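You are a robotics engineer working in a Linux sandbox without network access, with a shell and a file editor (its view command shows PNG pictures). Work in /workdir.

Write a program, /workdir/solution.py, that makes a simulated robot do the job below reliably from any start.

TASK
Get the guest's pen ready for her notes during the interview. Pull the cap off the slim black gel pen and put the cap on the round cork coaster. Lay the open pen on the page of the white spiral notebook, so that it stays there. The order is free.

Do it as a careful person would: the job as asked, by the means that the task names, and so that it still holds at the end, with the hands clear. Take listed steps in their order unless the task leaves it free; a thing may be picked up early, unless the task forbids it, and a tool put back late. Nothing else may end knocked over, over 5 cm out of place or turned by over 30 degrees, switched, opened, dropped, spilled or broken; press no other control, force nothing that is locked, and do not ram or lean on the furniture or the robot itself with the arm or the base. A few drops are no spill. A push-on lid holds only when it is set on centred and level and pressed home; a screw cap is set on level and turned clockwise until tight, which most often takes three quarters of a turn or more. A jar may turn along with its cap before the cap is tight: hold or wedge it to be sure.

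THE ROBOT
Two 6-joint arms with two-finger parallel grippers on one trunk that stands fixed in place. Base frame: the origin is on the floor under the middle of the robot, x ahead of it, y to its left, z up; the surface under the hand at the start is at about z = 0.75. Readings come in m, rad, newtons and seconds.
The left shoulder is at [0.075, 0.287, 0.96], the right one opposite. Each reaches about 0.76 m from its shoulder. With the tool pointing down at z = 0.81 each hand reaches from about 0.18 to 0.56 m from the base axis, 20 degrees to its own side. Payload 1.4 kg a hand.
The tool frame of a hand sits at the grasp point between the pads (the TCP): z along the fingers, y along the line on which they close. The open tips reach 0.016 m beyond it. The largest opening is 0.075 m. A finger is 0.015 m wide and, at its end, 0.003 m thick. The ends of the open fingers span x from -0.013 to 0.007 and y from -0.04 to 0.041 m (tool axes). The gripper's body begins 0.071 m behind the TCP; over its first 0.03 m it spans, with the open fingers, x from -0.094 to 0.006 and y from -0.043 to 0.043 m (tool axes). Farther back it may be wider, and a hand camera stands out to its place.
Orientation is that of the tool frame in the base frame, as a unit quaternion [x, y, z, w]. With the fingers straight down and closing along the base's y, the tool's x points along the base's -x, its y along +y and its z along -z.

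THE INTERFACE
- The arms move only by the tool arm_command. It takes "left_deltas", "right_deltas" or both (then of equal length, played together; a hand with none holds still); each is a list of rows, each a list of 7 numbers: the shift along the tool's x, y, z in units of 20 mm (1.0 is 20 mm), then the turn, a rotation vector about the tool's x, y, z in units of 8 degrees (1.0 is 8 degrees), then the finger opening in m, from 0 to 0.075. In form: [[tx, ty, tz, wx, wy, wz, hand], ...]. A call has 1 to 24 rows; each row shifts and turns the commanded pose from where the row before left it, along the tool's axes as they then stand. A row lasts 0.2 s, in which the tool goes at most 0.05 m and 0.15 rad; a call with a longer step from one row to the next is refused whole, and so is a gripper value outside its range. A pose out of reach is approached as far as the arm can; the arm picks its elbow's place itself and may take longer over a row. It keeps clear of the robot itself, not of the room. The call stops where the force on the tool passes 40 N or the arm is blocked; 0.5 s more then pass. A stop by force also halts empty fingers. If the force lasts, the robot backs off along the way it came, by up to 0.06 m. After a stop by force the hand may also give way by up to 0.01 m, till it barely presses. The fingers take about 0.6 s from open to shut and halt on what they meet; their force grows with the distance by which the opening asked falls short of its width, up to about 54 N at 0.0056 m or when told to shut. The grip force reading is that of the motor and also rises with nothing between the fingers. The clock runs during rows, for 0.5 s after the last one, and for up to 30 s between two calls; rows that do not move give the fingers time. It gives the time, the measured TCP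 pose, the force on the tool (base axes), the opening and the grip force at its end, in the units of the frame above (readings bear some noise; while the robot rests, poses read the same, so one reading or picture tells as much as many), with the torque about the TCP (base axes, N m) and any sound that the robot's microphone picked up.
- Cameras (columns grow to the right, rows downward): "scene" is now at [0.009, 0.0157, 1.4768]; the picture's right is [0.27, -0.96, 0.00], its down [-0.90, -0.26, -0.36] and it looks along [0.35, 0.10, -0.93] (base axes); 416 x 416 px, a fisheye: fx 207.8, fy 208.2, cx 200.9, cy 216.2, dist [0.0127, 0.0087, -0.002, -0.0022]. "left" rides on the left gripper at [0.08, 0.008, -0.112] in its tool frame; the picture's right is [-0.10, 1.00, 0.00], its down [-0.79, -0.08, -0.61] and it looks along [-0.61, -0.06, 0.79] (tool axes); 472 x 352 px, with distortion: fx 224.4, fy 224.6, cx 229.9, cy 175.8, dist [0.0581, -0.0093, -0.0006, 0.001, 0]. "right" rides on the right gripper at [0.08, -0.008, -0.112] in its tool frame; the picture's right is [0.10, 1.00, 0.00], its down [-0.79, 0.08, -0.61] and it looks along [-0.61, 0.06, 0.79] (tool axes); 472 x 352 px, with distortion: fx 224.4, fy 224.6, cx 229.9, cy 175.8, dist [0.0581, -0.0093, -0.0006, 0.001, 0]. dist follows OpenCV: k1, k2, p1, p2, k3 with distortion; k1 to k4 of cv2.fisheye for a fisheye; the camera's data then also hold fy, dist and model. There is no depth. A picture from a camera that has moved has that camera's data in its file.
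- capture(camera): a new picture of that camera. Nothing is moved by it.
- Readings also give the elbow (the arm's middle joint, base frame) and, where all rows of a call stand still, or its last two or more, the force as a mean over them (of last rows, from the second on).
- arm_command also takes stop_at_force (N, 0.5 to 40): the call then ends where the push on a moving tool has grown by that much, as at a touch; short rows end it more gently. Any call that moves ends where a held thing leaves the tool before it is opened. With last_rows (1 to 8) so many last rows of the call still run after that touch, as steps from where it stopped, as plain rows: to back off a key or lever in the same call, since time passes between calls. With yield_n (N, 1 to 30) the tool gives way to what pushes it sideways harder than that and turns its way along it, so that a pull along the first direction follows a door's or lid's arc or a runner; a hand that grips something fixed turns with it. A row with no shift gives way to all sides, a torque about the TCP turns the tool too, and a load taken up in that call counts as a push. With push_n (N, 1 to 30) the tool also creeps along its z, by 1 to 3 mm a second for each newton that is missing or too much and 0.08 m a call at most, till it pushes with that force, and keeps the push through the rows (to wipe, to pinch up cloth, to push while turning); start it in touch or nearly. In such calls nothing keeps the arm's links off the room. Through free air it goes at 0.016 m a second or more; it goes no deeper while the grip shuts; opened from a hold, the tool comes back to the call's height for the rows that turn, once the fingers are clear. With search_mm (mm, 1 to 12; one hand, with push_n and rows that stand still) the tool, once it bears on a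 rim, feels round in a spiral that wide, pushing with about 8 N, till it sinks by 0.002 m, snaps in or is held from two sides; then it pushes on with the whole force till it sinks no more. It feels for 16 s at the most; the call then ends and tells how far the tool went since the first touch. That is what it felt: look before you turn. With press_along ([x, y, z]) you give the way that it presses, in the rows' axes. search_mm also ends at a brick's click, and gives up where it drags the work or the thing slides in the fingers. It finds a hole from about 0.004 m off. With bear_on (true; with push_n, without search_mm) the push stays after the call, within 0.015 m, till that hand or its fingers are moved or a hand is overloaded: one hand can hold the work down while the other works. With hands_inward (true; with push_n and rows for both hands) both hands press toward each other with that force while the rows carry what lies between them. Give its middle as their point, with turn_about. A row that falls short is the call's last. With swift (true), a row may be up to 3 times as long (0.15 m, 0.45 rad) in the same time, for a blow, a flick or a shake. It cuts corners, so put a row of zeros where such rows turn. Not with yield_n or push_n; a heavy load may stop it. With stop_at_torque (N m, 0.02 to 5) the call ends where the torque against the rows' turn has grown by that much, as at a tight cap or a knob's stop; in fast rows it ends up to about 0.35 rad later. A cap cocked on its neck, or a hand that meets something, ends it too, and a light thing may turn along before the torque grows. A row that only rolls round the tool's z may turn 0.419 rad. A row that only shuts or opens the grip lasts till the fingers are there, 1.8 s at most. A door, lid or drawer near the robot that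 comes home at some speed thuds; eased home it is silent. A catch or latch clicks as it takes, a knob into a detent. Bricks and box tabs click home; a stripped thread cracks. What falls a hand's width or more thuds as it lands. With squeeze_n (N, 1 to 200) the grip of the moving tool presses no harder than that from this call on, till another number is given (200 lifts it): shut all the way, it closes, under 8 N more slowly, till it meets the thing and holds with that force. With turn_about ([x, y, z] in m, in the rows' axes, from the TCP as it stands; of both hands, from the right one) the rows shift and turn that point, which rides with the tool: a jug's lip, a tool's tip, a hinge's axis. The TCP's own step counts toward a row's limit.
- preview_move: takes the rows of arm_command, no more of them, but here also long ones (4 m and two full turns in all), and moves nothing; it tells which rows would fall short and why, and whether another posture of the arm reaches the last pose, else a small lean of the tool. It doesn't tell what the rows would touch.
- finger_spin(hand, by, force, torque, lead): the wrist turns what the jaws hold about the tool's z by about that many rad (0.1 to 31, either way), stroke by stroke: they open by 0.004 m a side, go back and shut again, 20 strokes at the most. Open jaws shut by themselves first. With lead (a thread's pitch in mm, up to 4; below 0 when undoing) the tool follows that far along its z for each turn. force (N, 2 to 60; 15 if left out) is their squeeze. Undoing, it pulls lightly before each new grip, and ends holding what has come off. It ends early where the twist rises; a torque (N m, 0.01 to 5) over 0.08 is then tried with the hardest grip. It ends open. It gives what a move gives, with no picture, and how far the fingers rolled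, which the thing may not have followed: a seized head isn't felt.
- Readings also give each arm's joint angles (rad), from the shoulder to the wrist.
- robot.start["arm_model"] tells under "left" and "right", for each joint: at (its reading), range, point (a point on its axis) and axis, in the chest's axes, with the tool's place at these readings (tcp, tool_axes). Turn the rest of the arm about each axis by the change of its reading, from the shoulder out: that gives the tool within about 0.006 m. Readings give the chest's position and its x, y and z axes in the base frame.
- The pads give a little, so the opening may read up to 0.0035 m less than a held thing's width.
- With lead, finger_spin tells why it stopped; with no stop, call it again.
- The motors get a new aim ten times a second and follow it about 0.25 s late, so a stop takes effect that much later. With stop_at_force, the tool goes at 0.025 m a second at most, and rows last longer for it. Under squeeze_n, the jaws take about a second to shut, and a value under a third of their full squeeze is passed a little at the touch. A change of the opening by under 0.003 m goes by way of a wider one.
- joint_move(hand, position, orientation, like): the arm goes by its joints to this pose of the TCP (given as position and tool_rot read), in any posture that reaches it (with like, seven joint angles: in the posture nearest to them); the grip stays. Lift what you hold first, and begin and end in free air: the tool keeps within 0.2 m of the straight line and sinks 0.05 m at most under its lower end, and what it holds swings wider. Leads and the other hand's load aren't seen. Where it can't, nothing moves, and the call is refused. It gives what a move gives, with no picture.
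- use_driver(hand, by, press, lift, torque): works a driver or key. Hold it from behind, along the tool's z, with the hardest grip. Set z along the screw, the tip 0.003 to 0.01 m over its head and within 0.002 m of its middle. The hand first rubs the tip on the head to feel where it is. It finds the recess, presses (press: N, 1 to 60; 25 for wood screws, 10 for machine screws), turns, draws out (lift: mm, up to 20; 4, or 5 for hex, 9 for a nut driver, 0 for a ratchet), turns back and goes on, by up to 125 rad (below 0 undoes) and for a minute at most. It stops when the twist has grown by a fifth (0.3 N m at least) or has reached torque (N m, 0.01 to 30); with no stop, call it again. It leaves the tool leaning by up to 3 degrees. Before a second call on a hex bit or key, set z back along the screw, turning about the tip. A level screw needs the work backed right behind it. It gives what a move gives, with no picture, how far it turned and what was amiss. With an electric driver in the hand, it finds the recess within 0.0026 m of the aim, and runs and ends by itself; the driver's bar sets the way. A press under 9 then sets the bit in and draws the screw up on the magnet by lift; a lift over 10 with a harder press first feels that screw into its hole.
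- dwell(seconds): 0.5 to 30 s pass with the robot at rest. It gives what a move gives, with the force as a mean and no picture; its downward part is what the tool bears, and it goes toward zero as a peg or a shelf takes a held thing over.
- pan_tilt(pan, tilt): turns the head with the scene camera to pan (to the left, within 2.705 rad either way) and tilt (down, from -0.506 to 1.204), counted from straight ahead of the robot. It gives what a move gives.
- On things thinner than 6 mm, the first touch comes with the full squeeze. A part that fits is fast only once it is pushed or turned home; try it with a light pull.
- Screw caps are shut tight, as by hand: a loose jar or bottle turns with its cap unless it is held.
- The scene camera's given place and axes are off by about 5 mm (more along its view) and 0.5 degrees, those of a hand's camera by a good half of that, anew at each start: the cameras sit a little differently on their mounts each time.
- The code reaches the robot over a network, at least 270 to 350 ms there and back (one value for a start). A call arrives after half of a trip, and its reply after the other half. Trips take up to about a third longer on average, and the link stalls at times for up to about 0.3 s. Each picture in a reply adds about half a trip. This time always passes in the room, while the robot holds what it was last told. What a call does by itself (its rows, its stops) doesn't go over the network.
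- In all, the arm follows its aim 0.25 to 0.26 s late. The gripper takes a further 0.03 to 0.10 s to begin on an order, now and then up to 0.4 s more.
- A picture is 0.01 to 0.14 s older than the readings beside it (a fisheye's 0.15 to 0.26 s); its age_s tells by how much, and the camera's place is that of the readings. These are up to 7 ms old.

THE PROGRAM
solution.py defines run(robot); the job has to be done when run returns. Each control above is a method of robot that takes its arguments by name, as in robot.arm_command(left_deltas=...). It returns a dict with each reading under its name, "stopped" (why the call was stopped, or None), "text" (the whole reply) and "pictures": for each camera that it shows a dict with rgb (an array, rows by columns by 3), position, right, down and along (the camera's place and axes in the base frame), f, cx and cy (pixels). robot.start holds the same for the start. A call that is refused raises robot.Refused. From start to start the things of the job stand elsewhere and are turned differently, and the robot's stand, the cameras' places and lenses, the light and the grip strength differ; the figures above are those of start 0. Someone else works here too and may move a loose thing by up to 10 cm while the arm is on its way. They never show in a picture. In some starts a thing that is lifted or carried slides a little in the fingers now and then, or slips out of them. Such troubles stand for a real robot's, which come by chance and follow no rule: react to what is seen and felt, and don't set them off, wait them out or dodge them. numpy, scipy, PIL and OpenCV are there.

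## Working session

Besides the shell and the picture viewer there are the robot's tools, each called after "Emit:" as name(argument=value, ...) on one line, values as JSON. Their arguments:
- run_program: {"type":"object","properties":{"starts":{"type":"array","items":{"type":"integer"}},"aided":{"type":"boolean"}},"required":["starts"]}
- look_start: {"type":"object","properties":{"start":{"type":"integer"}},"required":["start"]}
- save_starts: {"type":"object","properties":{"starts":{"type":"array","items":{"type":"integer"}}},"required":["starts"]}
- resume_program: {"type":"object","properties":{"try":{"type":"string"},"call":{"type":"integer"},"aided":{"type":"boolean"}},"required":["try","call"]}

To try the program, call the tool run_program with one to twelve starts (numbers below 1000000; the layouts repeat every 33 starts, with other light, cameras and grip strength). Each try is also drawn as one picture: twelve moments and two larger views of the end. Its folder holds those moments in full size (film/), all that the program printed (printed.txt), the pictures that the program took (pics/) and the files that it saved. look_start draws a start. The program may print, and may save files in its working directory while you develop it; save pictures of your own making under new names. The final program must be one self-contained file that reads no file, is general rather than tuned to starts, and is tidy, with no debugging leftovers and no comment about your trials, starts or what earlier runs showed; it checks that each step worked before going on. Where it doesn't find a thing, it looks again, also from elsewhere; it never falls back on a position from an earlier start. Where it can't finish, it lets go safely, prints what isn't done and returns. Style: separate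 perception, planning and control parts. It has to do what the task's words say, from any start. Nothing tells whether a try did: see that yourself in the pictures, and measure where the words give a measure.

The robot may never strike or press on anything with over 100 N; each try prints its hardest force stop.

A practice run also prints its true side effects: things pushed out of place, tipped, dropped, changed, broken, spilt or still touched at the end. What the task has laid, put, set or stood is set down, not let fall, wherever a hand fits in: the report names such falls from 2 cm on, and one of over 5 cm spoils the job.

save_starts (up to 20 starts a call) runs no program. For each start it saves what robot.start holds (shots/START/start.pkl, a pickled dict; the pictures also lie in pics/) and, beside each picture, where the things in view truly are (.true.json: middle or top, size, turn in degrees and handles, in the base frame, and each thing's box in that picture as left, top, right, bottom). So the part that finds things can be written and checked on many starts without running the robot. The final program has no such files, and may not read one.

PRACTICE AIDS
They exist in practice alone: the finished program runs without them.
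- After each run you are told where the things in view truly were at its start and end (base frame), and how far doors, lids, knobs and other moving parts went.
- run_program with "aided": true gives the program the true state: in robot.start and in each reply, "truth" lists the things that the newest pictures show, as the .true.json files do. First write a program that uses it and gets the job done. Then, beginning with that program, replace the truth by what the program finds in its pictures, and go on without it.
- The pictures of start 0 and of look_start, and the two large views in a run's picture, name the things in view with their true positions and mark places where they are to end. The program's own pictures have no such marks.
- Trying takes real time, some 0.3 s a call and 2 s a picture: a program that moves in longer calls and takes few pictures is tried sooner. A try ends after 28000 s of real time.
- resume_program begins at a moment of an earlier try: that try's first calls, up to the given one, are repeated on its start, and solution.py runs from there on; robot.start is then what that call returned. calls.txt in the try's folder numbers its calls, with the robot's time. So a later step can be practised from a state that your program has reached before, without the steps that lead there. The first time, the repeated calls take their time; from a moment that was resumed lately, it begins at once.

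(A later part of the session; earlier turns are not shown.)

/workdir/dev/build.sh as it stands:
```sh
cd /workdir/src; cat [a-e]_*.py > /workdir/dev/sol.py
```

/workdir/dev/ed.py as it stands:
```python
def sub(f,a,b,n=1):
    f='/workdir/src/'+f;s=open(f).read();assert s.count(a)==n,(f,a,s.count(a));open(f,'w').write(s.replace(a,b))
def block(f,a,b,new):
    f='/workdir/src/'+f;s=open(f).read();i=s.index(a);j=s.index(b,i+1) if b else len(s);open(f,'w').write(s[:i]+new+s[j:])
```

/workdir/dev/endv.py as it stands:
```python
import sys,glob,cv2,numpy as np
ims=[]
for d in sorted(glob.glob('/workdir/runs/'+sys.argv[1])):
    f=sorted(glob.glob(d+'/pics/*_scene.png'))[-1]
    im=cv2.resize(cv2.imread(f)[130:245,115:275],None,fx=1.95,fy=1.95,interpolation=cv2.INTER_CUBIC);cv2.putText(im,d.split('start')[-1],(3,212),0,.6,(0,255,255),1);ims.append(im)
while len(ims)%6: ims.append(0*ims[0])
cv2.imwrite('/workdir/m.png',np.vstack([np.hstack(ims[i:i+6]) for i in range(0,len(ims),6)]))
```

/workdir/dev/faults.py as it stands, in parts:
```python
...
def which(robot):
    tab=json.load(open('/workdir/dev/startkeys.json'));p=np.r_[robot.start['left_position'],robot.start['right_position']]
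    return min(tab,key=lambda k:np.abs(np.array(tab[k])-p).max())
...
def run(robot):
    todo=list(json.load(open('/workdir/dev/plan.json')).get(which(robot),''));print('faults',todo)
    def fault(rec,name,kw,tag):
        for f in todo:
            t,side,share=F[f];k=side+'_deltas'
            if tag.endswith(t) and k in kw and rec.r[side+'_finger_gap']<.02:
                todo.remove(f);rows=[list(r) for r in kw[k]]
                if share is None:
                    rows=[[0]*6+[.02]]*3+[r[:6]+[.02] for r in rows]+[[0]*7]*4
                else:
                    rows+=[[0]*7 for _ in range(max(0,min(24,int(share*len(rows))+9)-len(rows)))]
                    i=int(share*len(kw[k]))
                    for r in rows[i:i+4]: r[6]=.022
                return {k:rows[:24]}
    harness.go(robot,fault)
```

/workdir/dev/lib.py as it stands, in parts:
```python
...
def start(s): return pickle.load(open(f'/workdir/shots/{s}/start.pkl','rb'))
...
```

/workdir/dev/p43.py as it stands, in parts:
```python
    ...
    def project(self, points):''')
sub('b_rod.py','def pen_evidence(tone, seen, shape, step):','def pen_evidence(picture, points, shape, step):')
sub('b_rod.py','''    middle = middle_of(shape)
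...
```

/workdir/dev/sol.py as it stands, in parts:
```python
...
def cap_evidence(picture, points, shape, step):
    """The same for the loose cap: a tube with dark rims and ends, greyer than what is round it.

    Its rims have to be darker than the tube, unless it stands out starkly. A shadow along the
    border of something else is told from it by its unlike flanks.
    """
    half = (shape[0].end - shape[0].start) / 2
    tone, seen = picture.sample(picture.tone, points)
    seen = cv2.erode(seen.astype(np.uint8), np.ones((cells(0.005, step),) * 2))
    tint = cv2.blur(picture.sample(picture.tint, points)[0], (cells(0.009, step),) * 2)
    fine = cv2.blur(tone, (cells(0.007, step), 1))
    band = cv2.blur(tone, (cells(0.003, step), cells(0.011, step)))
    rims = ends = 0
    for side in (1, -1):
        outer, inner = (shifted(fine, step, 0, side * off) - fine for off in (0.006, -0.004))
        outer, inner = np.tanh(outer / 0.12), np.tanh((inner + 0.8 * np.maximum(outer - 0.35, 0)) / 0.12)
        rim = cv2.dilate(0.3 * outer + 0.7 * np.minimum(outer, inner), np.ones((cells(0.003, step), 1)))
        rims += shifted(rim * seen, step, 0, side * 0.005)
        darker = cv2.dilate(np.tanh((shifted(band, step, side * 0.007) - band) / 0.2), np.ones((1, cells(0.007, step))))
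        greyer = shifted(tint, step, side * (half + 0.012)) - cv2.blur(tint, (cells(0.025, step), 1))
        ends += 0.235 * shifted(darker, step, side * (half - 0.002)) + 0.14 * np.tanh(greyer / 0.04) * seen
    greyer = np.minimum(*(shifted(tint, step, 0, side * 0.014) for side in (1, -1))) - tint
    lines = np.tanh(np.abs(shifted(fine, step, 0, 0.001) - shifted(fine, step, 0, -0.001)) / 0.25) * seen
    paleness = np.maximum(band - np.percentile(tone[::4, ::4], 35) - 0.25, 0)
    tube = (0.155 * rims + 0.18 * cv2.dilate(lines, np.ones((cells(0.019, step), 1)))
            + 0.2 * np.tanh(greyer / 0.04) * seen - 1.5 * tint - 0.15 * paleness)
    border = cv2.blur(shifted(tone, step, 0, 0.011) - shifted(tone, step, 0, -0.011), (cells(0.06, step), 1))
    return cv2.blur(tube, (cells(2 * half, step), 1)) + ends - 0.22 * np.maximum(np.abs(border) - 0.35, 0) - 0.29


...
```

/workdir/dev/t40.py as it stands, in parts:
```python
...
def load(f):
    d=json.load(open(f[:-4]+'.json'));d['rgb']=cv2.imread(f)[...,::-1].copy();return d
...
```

View /workdir/m.png

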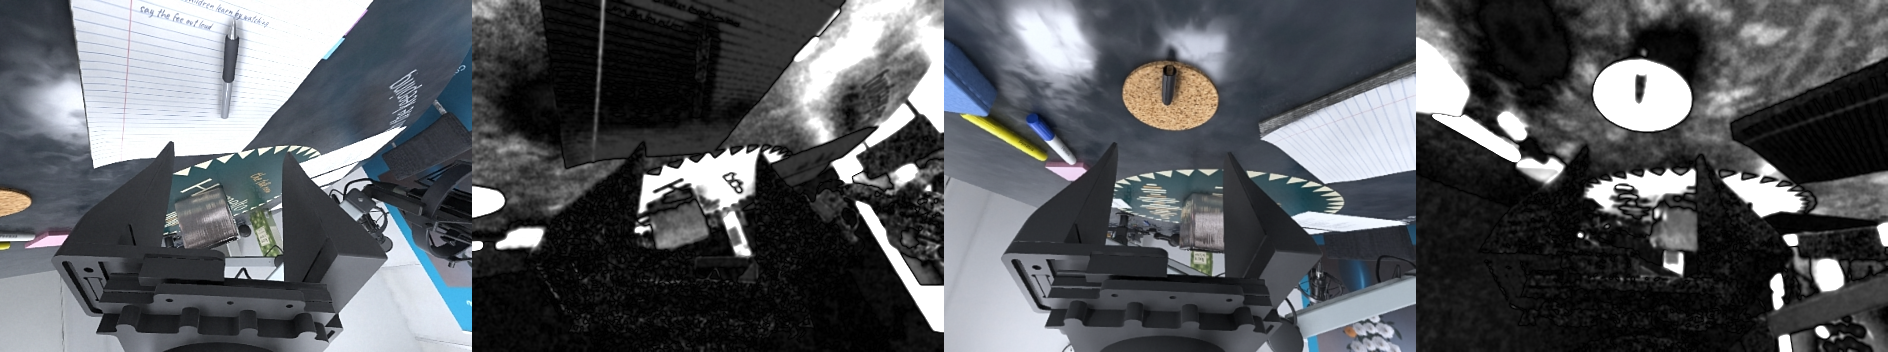

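```bash
cd /workdir/dev; python - <<'E'
from ed import *
sub('b_rod.py','- 0.35, 0) - 0.29','- 0.35, 0) - 0.27')
s=open('faults.py').read()
s=s.replace("todo=list(json.load(open('/workdir/dev/plan.json')).get(which(robot),''))","rng=np.random.default_rng(int(abs(robot.start['left_position'][0])*1e4));todo=[str(rng.choice(list('AAAFf')))]+[str(x) for x in rng.choice(list('Bb'),rng.integers(2))]")
open('faults2.py','w').write(s)
E
sh build.sh; cp sol.py sol_v9.py; cp faults2.py ../solution.py
```

```text
(no output)
```

Emit:
run_program(starts=[194,516,601,602,603,604,605,606,615,623], aided=true)

```text
start 194: the program ran to its end; ended at 189 s after 83 calls; force stops 0; side effects: none; picture: runs/031_start194/film.png
truly, at the start (base frame, m): gel pen middle [0.57, -0.089, 0.755], turned -120.0 degrees; coaster middle [0.685, -0.212, 0.753], turned -81.0 degrees; spiral notebook middle [0.701, 0.077, 0.761], turned 45.0 degrees; lid middle [0.34, -0.38, 0.96], turned 20.0 degrees; water bottle middle [0.34, -0.38, 0.856], turned 20.0 degrees; pen cap middle [0.632, -0.126, 0.756], turned -120.0 degrees; tall glass middle [0.41, -0.48, 0.825], turned 0.0 degrees; sponge middle [0.65, -0.44, 0.766]
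truly, at the end (base frame, m): gel pen middle [0.649, 0.091, 0.768], turned -114.0 degrees; coaster middle [0.69, -0.211, 0.753], turned -81.0 degrees; spiral notebook middle [0.701, 0.077, 0.761], turned 45.0 degrees; lid middle [0.34, -0.38, 0.96], turned 20.0 degrees; water bottle middle [0.34, -0.38, 0.856], turned 20.0 degrees; tall glass middle [0.41, -0.48, 0.825], turned 0.0 degrees; mug middle [0.42, -0.64, 0.797], turned -160.0 degrees; dial middle [0.57, -0.57, 0.798], turned to 0.0 degrees (shut 0.0, open 355.0); kitchen timer middle [0.57, -0.57, 0.767], turned 10.0 degrees
truly, parts that move: dial turns from 0 (shut) to 355 (open) degrees: 0 at the start, 0 to 0 on the way, 0 at the end; guest boom arm turns from 0 (shut) to 45 (open) degrees: -0 at the start, -0 to -0 on the way, -0 at the end; guest boom forearm turns from 0 (shut) to 45 (open) degrees: -0 at the start, -0 to -0 on the way, -0 at the end; guest shock mount turns from 0 (shut) to 20 (open) degrees: -0 at the start, -0 to -0 on the way, -0 at the end; guest microphone clamp slides from -2 (shut) to 3 (open) mm: -0 at the start, -0 to -0 on the way, -0 at the end; guest pop screen turns from 0 (shut) to 150 (open) degrees: -0 at the start, -0 to -0 on the way, -0 at the end
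faults ['F']
Done.
calls 83 t 188 cpu 18

start 516: the program ran to its end; ended at 192 s after 85 calls; force stops 0; side effects: none; picture: runs/031_start516/film.png
truly, at the start (base frame, m): gel pen middle [0.57, -0.189, 0.755], turned -120.0 degrees; coaster middle [0.678, -0.39, 0.753], turned 7.0 degrees; spiral notebook middle [0.701, -0.023, 0.761], turned 45.0 degrees; lid middle [0.34, -0.48, 0.96], turned 20.0 degrees; water bottle middle [0.34, -0.48, 0.856], turned 20.0 degrees; tall glass middle [0.41, -0.58, 0.825], turned 0.0 degrees; mug middle [0.42, -0.74, 0.797], turned -160.0 degrees; dial middle [0.57, -0.67, 0.798], turned to 0.0 degrees (shut 0.0, open 355.0); kitchen timer middle [0.57, -0.67, 0.767], turned 10.0 degrees; sponge middle [0.65, -0.54, 0.766]
truly, at the end (base frame, m): gel pen middle [0.651, -0.003, 0.768], turned 106.0 degrees; coaster middle [0.68, -0.393, 0.753], turned 6.0 degrees; spiral notebook middle [0.701, -0.023, 0.761], turned 45.0 degrees; lid middle [0.34, -0.48, 0.96], turned 20.0 degrees; water bottle middle [0.34, -0.48, 0.856], turned 20.0 degrees; tall glass middle [0.41, -0.58, 0.825], turned 0.0 degrees; mug middle [0.42, -0.74, 0.797], turned -160.0 degrees; dial middle [0.57, -0.67, 0.798], turned to 0.0 degrees (shut 0.0, open 355.0); kitchen timer middle [0.57, -0.67, 0.767], turned 10.0 degrees
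truly, parts that move: dial turns from 0 (shut) to 355 (open) degrees: 0 at the start, 0 to 0 on the way, 0 at the end; guest boom forearm turns from 0 (shut) to 45 (open) degrees: -0 at the start, -0 to -0 on the way, -0 at the end; guest boom arm turns from 0 (shut) to 45 (open) degrees: -0 at the start, -0 to -0 on the way, -0 at the end; guest shock mount turns from 0 (shut) to 20 (open) degrees: -0 at the start, -0 to -0 on the way, -0 at the end; guest microphone clamp slides from -2 (shut) to 3 (open) mm: -0 at the start, -0 to -0 on the way, -0 at the end; guest pop screen turns from 0 (shut) to 150 (open) degrees: -0 at the start, -0 to -0 on the way, -0 at the end
faults ['A', 'B']
Done.
calls 85 t 191 cpu 19

start 601: the program ran to its end; ended at 187 s after 83 calls; force stops 0; side effects: none; picture: runs/031_start601/film.png
truly, at the start (base frame, m): gel pen middle [0.52, -0.139, 0.755], turned -120.0 degrees; coaster middle [0.463, -0.327, 0.753], turned -79.0 degrees; spiral notebook middle [0.651, 0.027, 0.761], turned 45.0 degrees; water bottle middle [0.29, -0.43, 0.856], turned 20.0 degrees; pen cap middle [0.582, -0.176, 0.756], turned -120.0 degrees; sponge middle [0.6, -0.49, 0.766]
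truly, at the end (base frame, m): gel pen middle [0.64, 0.021, 0.768], turned -117.0 degrees; coaster middle [0.464, -0.326, 0.753], turned -79.0 degrees; spiral notebook middle [0.651, 0.027, 0.761], turned 45.0 degrees; lid middle [0.29, -0.43, 0.96], turned 20.0 degrees; water bottle middle [0.29, -0.43, 0.856], turned 20.0 degrees; tall glass middle [0.36, -0.53, 0.825], turned 0.0 degrees; mug middle [0.37, -0.69, 0.797], turned -160.0 degrees; dial middle [0.52, -0.62, 0.798], turned to 0.0 degrees (shut 0.0, open 355.0); pen cap middle [0.458, -0.324, 0.762], turned -113.0 degrees; kitchen timer middle [0.52, -0.62, 0.767], turned 10.0 degrees; sponge middle [0.6, -0.49, 0.766]
truly, parts that move: dial turns from 0 (shut) to 355 (open) degrees: 0 at the start, 0 to 0 on the way, 0 at the end; guest boom forearm turns from 0 (shut) to 45 (open) degrees: -0 at the start, -0 to -0 on the way, -0 at the end; guest boom arm turns from 0 (shut) to 45 (open) degrees: -0 at the start, -0 to -0 on the way, -0 at the end; guest shock mount turns from 0 (shut) to 20 (open) degrees: -0 at the start, -0 to -0 on the way, -0 at the end; guest microphone clamp slides from -2 (shut) to 3 (open) mm: -0 at the start, -0 to -0 on the way, -0 at the end; guest pop screen turns from 0 (shut) to 150 (open) degrees: -0 at the start, -0 to -0 on the way, -0 at the end
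faults ['f', 'b']
Done.
calls 83 t 186 cpu 17

start 602: the program ran to its end; ended at 181 s after 82 calls; force stops 0; side effects: none; picture: runs/031_start602/film.png
truly, at the start (base frame, m): gel pen middle [0.47, -0.089, 0.755], turned -120.0 degrees; coaster middle [0.432, -0.281, 0.753], turned -10.0 degrees; spiral notebook middle [0.601, 0.077, 0.761], turned 45.0 degrees; water bottle middle [0.24, -0.38, 0.856], turned 20.0 degrees; pen cap middle [0.532, -0.126, 0.756], turned -120.0 degrees; tall glass middle [0.31, -0.48, 0.825], turned 0.0 degrees
truly, at the end (base frame, m): gel pen middle [0.593, 0.08, 0.768], turned -117.0 degrees; coaster middle [0.433, -0.281, 0.753], turned -10.0 degrees; spiral notebook middle [0.601, 0.077, 0.761], turned 45.0 degrees; lid middle [0.24, -0.38, 0.96], turned 20.0 degrees; tall glass middle [0.31, -0.48, 0.825], turned 0.0 degrees; water bottle middle [0.24, -0.38, 0.856], turned 20.0 degrees; mug middle [0.32, -0.64, 0.797], turned -160.0 degrees; dial middle [0.47, -0.57, 0.798], turned to 0.0 degrees (shut 0.0, open 355.0); kitchen timer middle [0.47, -0.57, 0.767], turned 10.0 degrees; pen cap middle [0.438, -0.276, 0.762], turned -114.0 degrees; sponge middle [0.55, -0.44, 0.766]; highlighter cap middle [0.634, -0.454, 0.759], turned 98.0 degrees
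truly, parts that move: dial turns from 0 (shut) to 355 (open) degrees: 0 at the start, 0 to 0 on the way, 0 at the end; guest boom forearm turns from 0 (shut) to 45 (open) degrees: -0 at the start, -0 to -0 on the way, -0 at the end; guest boom arm turns from 0 (shut) to 45 (open) degrees: -0 at the start, -0 to -0 on the way, -0 at the end; guest shock mount turns from 0 (shut) to 20 (open) degrees: -0 at the start, -0 to -0 on the way, -0 at the end; guest pop screen turns from 0 (shut) to 150 (open) degrees: -0 at the start, -0 to -0 on the way, -0 at the end
faults ['A', 'B']
Done.
calls 82 t 180 cpu 17

start 603: the program ran to its end; ended at 184 s after 83 calls; force stops 0; side effects: none; picture: runs/031_start603/film.png
truly, at the start (base frame, m): gel pen middle [0.47, -0.139, 0.755], turned -120.0 degrees; coaster middle [0.631, -0.239, 0.753], turned 77.0 degrees; spiral notebook middle [0.601, 0.027, 0.761], turned 45.0 degrees; water bottle middle [0.24, -0.43, 0.856], turned 20.0 degrees; pen cap middle [0.532, -0.176, 0.756], turned -120.0 degrees; tall glass middle [0.31, -0.53, 0.825], turned 0.0 degrees; sponge middle [0.55, -0.49, 0.766]; marker pen cap middle [0.643, -0.435, 0.759], turned 85.0 degrees
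truly, at the end (base frame, m): gel pen middle [0.586, 0.025, 0.768], turned 66.0 degrees; coaster middle [0.627, -0.244, 0.753], turned 77.0 degrees; spiral notebook middle [0.601, 0.027, 0.761], turned 45.0 degrees; lid middle [0.24, -0.43, 0.96], turned 20.0 degrees; water bottle middle [0.24, -0.43, 0.856], turned 20.0 degrees; tall glass middle [0.31, -0.53, 0.825], turned 0.0 degrees; mug middle [0.32, -0.69, 0.797], turned -160.0 degrees; dial middle [0.47, -0.62, 0.798], turned to 0.0 degrees (shut 0.0, open 355.0); kitchen timer middle [0.47, -0.62, 0.767], turned 10.0 degrees; sponge middle [0.55, -0.49, 0.766]; highlighter cap middle [0.634, -0.504, 0.759], turned 98.0 degrees; marker pen cap middle [0.643, -0.435, 0.759], turned 85.0 degrees
truly, parts that move: guest pop screen turns from 0 (shut) to 150 (open) degrees: -0 at the start, -0 to -0 on the way, -0 at the end; dial turns from 0 (shut) to 355 (open) degrees: 0 at the start, 0 to 0 on the way, 0 at the end; guest boom forearm turns from 0 (shut) to 45 (open) degrees: -0 at the start, -0 to -0 on the way, -0 at the end; guest boom arm turns from 0 (shut) to 45 (open) degrees: -0 at the start, -0 to -0 on the way, -0 at the end; guest shock mount turns from 0 (shut) to 20 (open) degrees: -0 at the start, -0 to -0 on the way, -0 at the end
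faults ['f', 'b']
Done.
calls 83 t 184 cpu 16

start 604: the program ran to its end; ended at 187 s after 81 calls; force stops 0; side effects: none; picture: runs/031_start604/film.png
truly, at the start (base frame, m): gel pen middle [0.52, -0.089, 0.755], turned -120.0 degrees; coaster middle [0.513, -0.317, 0.753], turned 2.0 degrees; spiral notebook middle [0.651, 0.077, 0.761], turned 45.0 degrees; lid middle [0.29, -0.38, 0.96], turned 20.0 degrees; water bottle middle [0.29, -0.38, 0.856], turned 20.0 degrees; pen cap middle [0.582, -0.126, 0.756], turned -120.0 degrees; tall glass middle [0.36, -0.48, 0.825], turned 0.0 degrees
truly, at the end (base frame, m): gel pen middle [0.632, 0.091, 0.768], turned 63.0 degrees; coaster middle [0.514, -0.317, 0.753], turned 2.0 degrees; spiral notebook middle [0.651, 0.077, 0.761], turned 45.0 degrees; lid middle [0.29, -0.38, 0.96], turned 20.0 degrees; water bottle middle [0.29, -0.38, 0.856], turned 20.0 degrees; tall glass middle [0.36, -0.48, 0.825], turned 0.0 degrees; mug middle [0.37, -0.64, 0.797], turned -160.0 degrees; dial middle [0.52, -0.57, 0.798], turned to 0.0 degrees (shut 0.0, open 355.0); kitchen timer middle [0.52, -0.57, 0.767], turned 10.0 degrees; pen cap middle [0.517, -0.305, 0.762], turned -110.0 degrees; sponge middle [0.6, -0.44, 0.766]
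truly, parts that move: guest pop screen turns from 0 (shut) to 150 (open) degrees: -0 at the start, -0 to -0 on the way, -0 at the end; dial turns from 0 (shut) to 355 (open) degrees: 0 at the start, 0 to 0 on the way, 0 at the end; guest boom forearm turns from 0 (shut) to 45 (open) degrees: -0 at the start, -0 to -0 on the way, -0 at the end; guest boom arm turns from 0 (shut) to 45 (open) degrees: -0 at the start, -0 to -0 on the way, -0 at the end; guest shock mount turns from 0 (shut) to 20 (open) degrees: -0 at the start, -0 to -0 on the way, -0 at the end; guest microphone clamp slides from -2 (shut) to 3 (open) mm: -0 at the start, -0 to -0 on the way, -0 at the end
faults ['A']
Done.
calls 81 t 186 cpu 17

start 605: the program ran to its end; ended at 224 s after 106 calls; force stops 0; side effects: none; picture: runs/031_start605/film.png
truly, at the start (base frame, m): gel pen middle [0.47, -0.189, 0.755], turned -120.0 degrees; coaster middle [0.391, -0.341, 0.753], turned 158.0 degrees; spiral notebook middle [0.601, -0.023, 0.761], turned 45.0 degrees; lid middle [0.24, -0.48, 0.96], turned 20.0 degrees; water bottle middle [0.24, -0.48, 0.856], turned 20.0 degrees; pen cap middle [0.532, -0.226, 0.756], turned -120.0 degrees; tall glass middle [0.31, -0.58, 0.825], turned 0.0 degrees
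truly, at the end (base frame, m): gel pen middle [0.61, -0.016, 0.768], turned 65.0 degrees; coaster middle [0.387, -0.349, 0.753], turned 158.0 degrees; spiral notebook middle [0.601, -0.023, 0.761], turned 45.0 degrees; lid middle [0.24, -0.48, 0.96], turned 20.0 degrees; water bottle middle [0.24, -0.48, 0.856], turned 20.0 degrees; tall glass middle [0.31, -0.58, 0.825], turned 0.0 degrees; pen cap middle [0.386, -0.337, 0.761], turned -115.0 degrees; mug middle [0.32, -0.74, 0.797], turned -160.0 degrees; dial middle [0.47, -0.67, 0.798], turned to 0.0 degrees (shut 0.0, open 355.0); kitchen timer middle [0.47, -0.67, 0.767], turned 10.0 degrees; sponge middle [0.55, -0.54, 0.766]; highlighter cap middle [0.634, -0.554, 0.759], turned 98.0 degrees; marker pen cap middle [0.643, -0.485, 0.759], turned 85.0 degrees
truly, parts that move: dial turns from 0 (shut) to 355 (open) degrees: 0 at the start, 0 to 0 on the way, 0 at the end; guest boom forearm turns from 0 (shut) to 45 (open) degrees: -0 at the start, -0 to -0 on the way, -0 at the end; guest boom arm turns from 0 (shut) to 45 (open) degrees: -0 at the start, -0 to -0 on the way, -0 at the end; guest shock mount turns from 0 (shut) to 20 (open) degrees: -0 at the start, -0 to -0 on the way, -0 at the end; guest microphone clamp slides from -2 (shut) to 3 (open) mm: -0 at the start, -0 to -0 on the way, -0 at the end; guest pop screen turns from 0 (shut) to 150 (open) degrees: -0 at the start, -0 to -0 on the way, -0 at the end
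faults ['A', 'B']
Setback: the right hand lost its hold.
Done.
calls 106 t 224 cpu 23

start 606: the program ran to its end; ended at 182 s after 84 calls; force stops 0; side effects: none; picture: runs/031_start606/film.png
truly, at the start (base frame, m): gel pen middle [0.52, -0.139, 0.755], turned -120.0 degrees; coaster middle [0.551, -0.317, 0.753], turned 173.0 degrees; spiral notebook middle [0.651, 0.027, 0.761], turned 45.0 degrees; water bottle middle [0.29, -0.43, 0.856], turned 20.0 degrees; pen cap middle [0.582, -0.176, 0.756], turned -120.0 degrees; tall glass middle [0.36, -0.53, 0.825], turned 0.0 degrees; sponge middle [0.6, -0.49, 0.766]
truly, at the end (base frame, m): gel pen middle [0.645, 0.023, 0.768], turned -118.0 degrees; coaster middle [0.551, -0.317, 0.753], turned 173.0 degrees; spiral notebook middle [0.651, 0.027, 0.761], turned 45.0 degrees; lid middle [0.29, -0.43, 0.96], turned 20.0 degrees; water bottle middle [0.29, -0.43, 0.856], turned 20.0 degrees; tall glass middle [0.36, -0.53, 0.825], turned 0.0 degrees; mug middle [0.37, -0.69, 0.797], turned -160.0 degrees; dial middle [0.52, -0.62, 0.798], turned to 0.0 degrees (shut 0.0, open 355.0); kitchen timer middle [0.52, -0.62, 0.767], turned 10.0 degrees; sponge middle [0.6, -0.49, 0.766]; pen cap middle [0.558, -0.308, 0.762], turned -114.0 degrees
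truly, parts that move: dial turns from 0 (shut) to 355 (open) degrees: 0 at the start, 0 to 0 on the way, 0 at the end; guest boom forearm turns from 0 (shut) to 45 (open) degrees: -0 at the start, -0 to -0 on the way, -0 at the end; guest boom arm turns from 0 (shut) to 45 (open) degrees: -0 at the start, -0 to -0 on the way, -0 at the end; guest shock mount turns from 0 (shut) to 20 (open) degrees: -0 at the start, -0 to -0 on the way, -0 at the end; guest microphone clamp slides from -2 (shut) to 3 (open) mm: -0 at the start, -0 to -0 on the way, -0 at the end; guest pop screen turns from 0 (shut) to 150 (open) degrees: -0 at the start, -0 to -0 on the way, -0 at the end
faults ['A']
Done.
calls 84 t 182 cpu 18

start 615: the program ran to its end; ended at 194 s after 84 calls; force stops 0; side effects: none; picture: runs/031_start615/film.png
truly, at the start (base frame, m): gel pen middle [0.57, -0.189, 0.755], turned -120.0 degrees; coaster middle [0.678, -0.39, 0.753], turned 7.0 degrees; spiral notebook middle [0.701, -0.023, 0.761], turned 45.0 degrees; lid middle [0.34, -0.48, 0.96], turned 20.0 degrees; water bottle middle [0.34, -0.48, 0.856], turned 20.0 degrees; pen cap middle [0.632, -0.226, 0.756], turned -120.0 degrees; tall glass middle [0.41, -0.58, 0.825], turned 0.0 degrees; sponge middle [0.65, -0.54, 0.766]
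truly, at the end (base frame, m): gel pen middle [0.644, -0.003, 0.768], turned 102.0 degrees; coaster middle [0.681, -0.391, 0.753], turned 6.0 degrees; spiral notebook middle [0.701, -0.023, 0.761], turned 45.0 degrees; lid middle [0.34, -0.48, 0.96], turned 20.0 degrees; water bottle middle [0.34, -0.48, 0.856], turned 20.0 degrees; tall glass middle [0.41, -0.58, 0.825], turned 0.0 degrees; mug middle [0.42, -0.74, 0.797], turned -160.0 degrees; dial middle [0.57, -0.67, 0.798], turned to 0.0 degrees (shut 0.0, open 355.0); kitchen timer middle [0.57, -0.67, 0.767], turned 10.0 degrees
truly, parts that move: dial turns from 0 (shut) to 355 (open) degrees: 0 at the start, 0 to 0 on the way, 0 at the end; guest boom forearm turns from 0 (shut) to 45 (open) degrees: -0 at the start, -0 to -0 on the way, -0 at the end; guest boom arm turns from 0 (shut) to 45 (open) degrees: -0 at the start, -0 to -0 on the way, -0 at the end; guest shock mount turns from 0 (shut) to 20 (open) degrees: -0 at the start, -0 to -0 on the way, -0 at the end; guest microphone clamp slides from -2 (shut) to 3 (open) mm: -0 at the start, -0 to -0 on the way, -0 at the end; guest pop screen turns from 0 (shut) to 150 (open) degrees: -0 at the start, -0 to -0 on the way, -0 at the end
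faults ['f']
Done.
calls 84 t 194 cpu 22

start 623: the program ran to its end; ended at 184 s after 83 calls; force stops 0; side effects: none; picture: runs/031_start623/film.png
truly, at the start (base frame, m): gel pen middle [0.57, -0.089, 0.755], turned -120.0 degrees; coaster middle [0.685, -0.212, 0.753], turned -81.0 degrees; spiral notebook middle [0.701, 0.077, 0.761], turned 45.0 degrees; tall glass middle [0.41, -0.48, 0.825], turned 0.0 degrees; lid middle [0.34, -0.38, 0.96], turned 20.0 degrees; water bottle middle [0.34, -0.38, 0.856], turned 20.0 degrees; mug middle [0.42, -0.64, 0.797], turned -160.0 degrees; dial middle [0.57, -0.57, 0.798], turned to 0.0 degrees (shut 0.0, open 355.0); kitchen timer middle [0.57, -0.57, 0.767], turned 10.0 degrees; sponge middle [0.65, -0.44, 0.766]; pen cap middle [0.632, -0.126, 0.756], turned -120.0 degrees; highlighter cap middle [0.734, -0.454, 0.759], turned 98.0 degrees
truly, at the end (base frame, m): gel pen middle [0.656, 0.075, 0.768], turned -115.0 degrees; coaster middle [0.687, -0.211, 0.753], turned -81.0 degrees; spiral notebook middle [0.701, 0.077, 0.761], turned 45.0 degrees; lid middle [0.34, -0.38, 0.96], turned 20.0 degrees; water bottle middle [0.34, -0.38, 0.856], turned 20.0 degrees; tall glass middle [0.41, -0.48, 0.825], turned 0.0 degrees; mug middle [0.42, -0.64, 0.797], turned -160.0 degrees; dial middle [0.57, -0.57, 0.798], turned to 0.0 degrees (shut 0.0, open 355.0); kitchen timer middle [0.57, -0.57, 0.767], turned 10.0 degrees
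truly, parts that move: dial turns from 0 (shut) to 355 (open) degrees: 0 at the start, 0 to 0 on the way, 0 at the end; guest boom arm turns from 0 (shut) to 45 (open) degrees: -0 at the start, -0 to -0 on the way, -0 at the end; guest boom forearm turns from 0 (shut) to 45 (open) degrees: -0 at the start, -0 to -0 on the way, -0 at the end; guest shock mount turns from 0 (shut) to 20 (open) degrees: -0 at the start, -0 to -0 on the way, -0 at the end; guest microphone clamp slides from -2 (shut) to 3 (open) mm: -0 at the start, -0 to -0 on the way, -0 at the end; guest pop screen turns from 0 (shut) to 150 (open) degrees: -0 at the start, -0 to -0 on the way, -0 at the end
faults ['A']
Done.
calls 83 t 183 cpu 19
```

```bash
cd /workdir; cp dev/sol.py solution.py; python dev/endv.py '031*'
```

```text
(no output)
```

```bash
cd /workdir; cat dev/faults2.py | head -120; wc -l dev/sol.py; cmp dev/sol.py solution.py
```

```text
import sys,pickle,glob,json; sys.path.insert(0,'/workdir/dev')
import numpy as np, harness
def which(robot):
    tab=json.load(open('/workdir/dev/startkeys.json'));p=np.r_[robot.start['left_position'],robot.start['right_position']]
    return min(tab,key=lambda k:np.abs(np.array(tab[k])-p).max())
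F={'A':('make_room/move','right',0.0),'B':('make_room/hover/move','left',0.0),'b':('make_room/hover/move','left',0.35),'C':('hold_up/move','right',0.5),
   'D':('uncap/move','right',None),'F':('lay/hover/move','right',0.35),'f':('lay/hover/move','right',0.15),'P':('lay/move','left',0.0)}
def run(robot):
    rng=np.random.default_rng(int(abs(robot.start['left_position'][0])*1e4));todo=[str(rng.choice(list('AAAFf')))]+[str(x) for x in rng.choice(list('Bb'),rng.integers(2))];print('faults',todo)
    def fault(rec,name,kw,tag):
        for f in todo:
            t,side,share=F[f];k=side+'_deltas'
            if tag.endswith(t) and k in kw and rec.r[side+'_finger_gap']<.02:
                todo.remove(f);rows=[list(r) for r in kw[k]]
                if share is None:
                    rows=[[0]*6+[.02]]*3+[r[:6]+[.02] for r in rows]+[[0]*7]*4
                else:
                    rows+=[[0]*7 for _ in range(max(0,min(24,int(share*len(rows))+9)-len(rows)))]
                    i=int(share*len(kw[k]))
                    for r in rows[i:i+4]: r[6]=.022
                return {k:rows[:24]}
    harness.go(robot,fault)
1405 dev/sol.py
```

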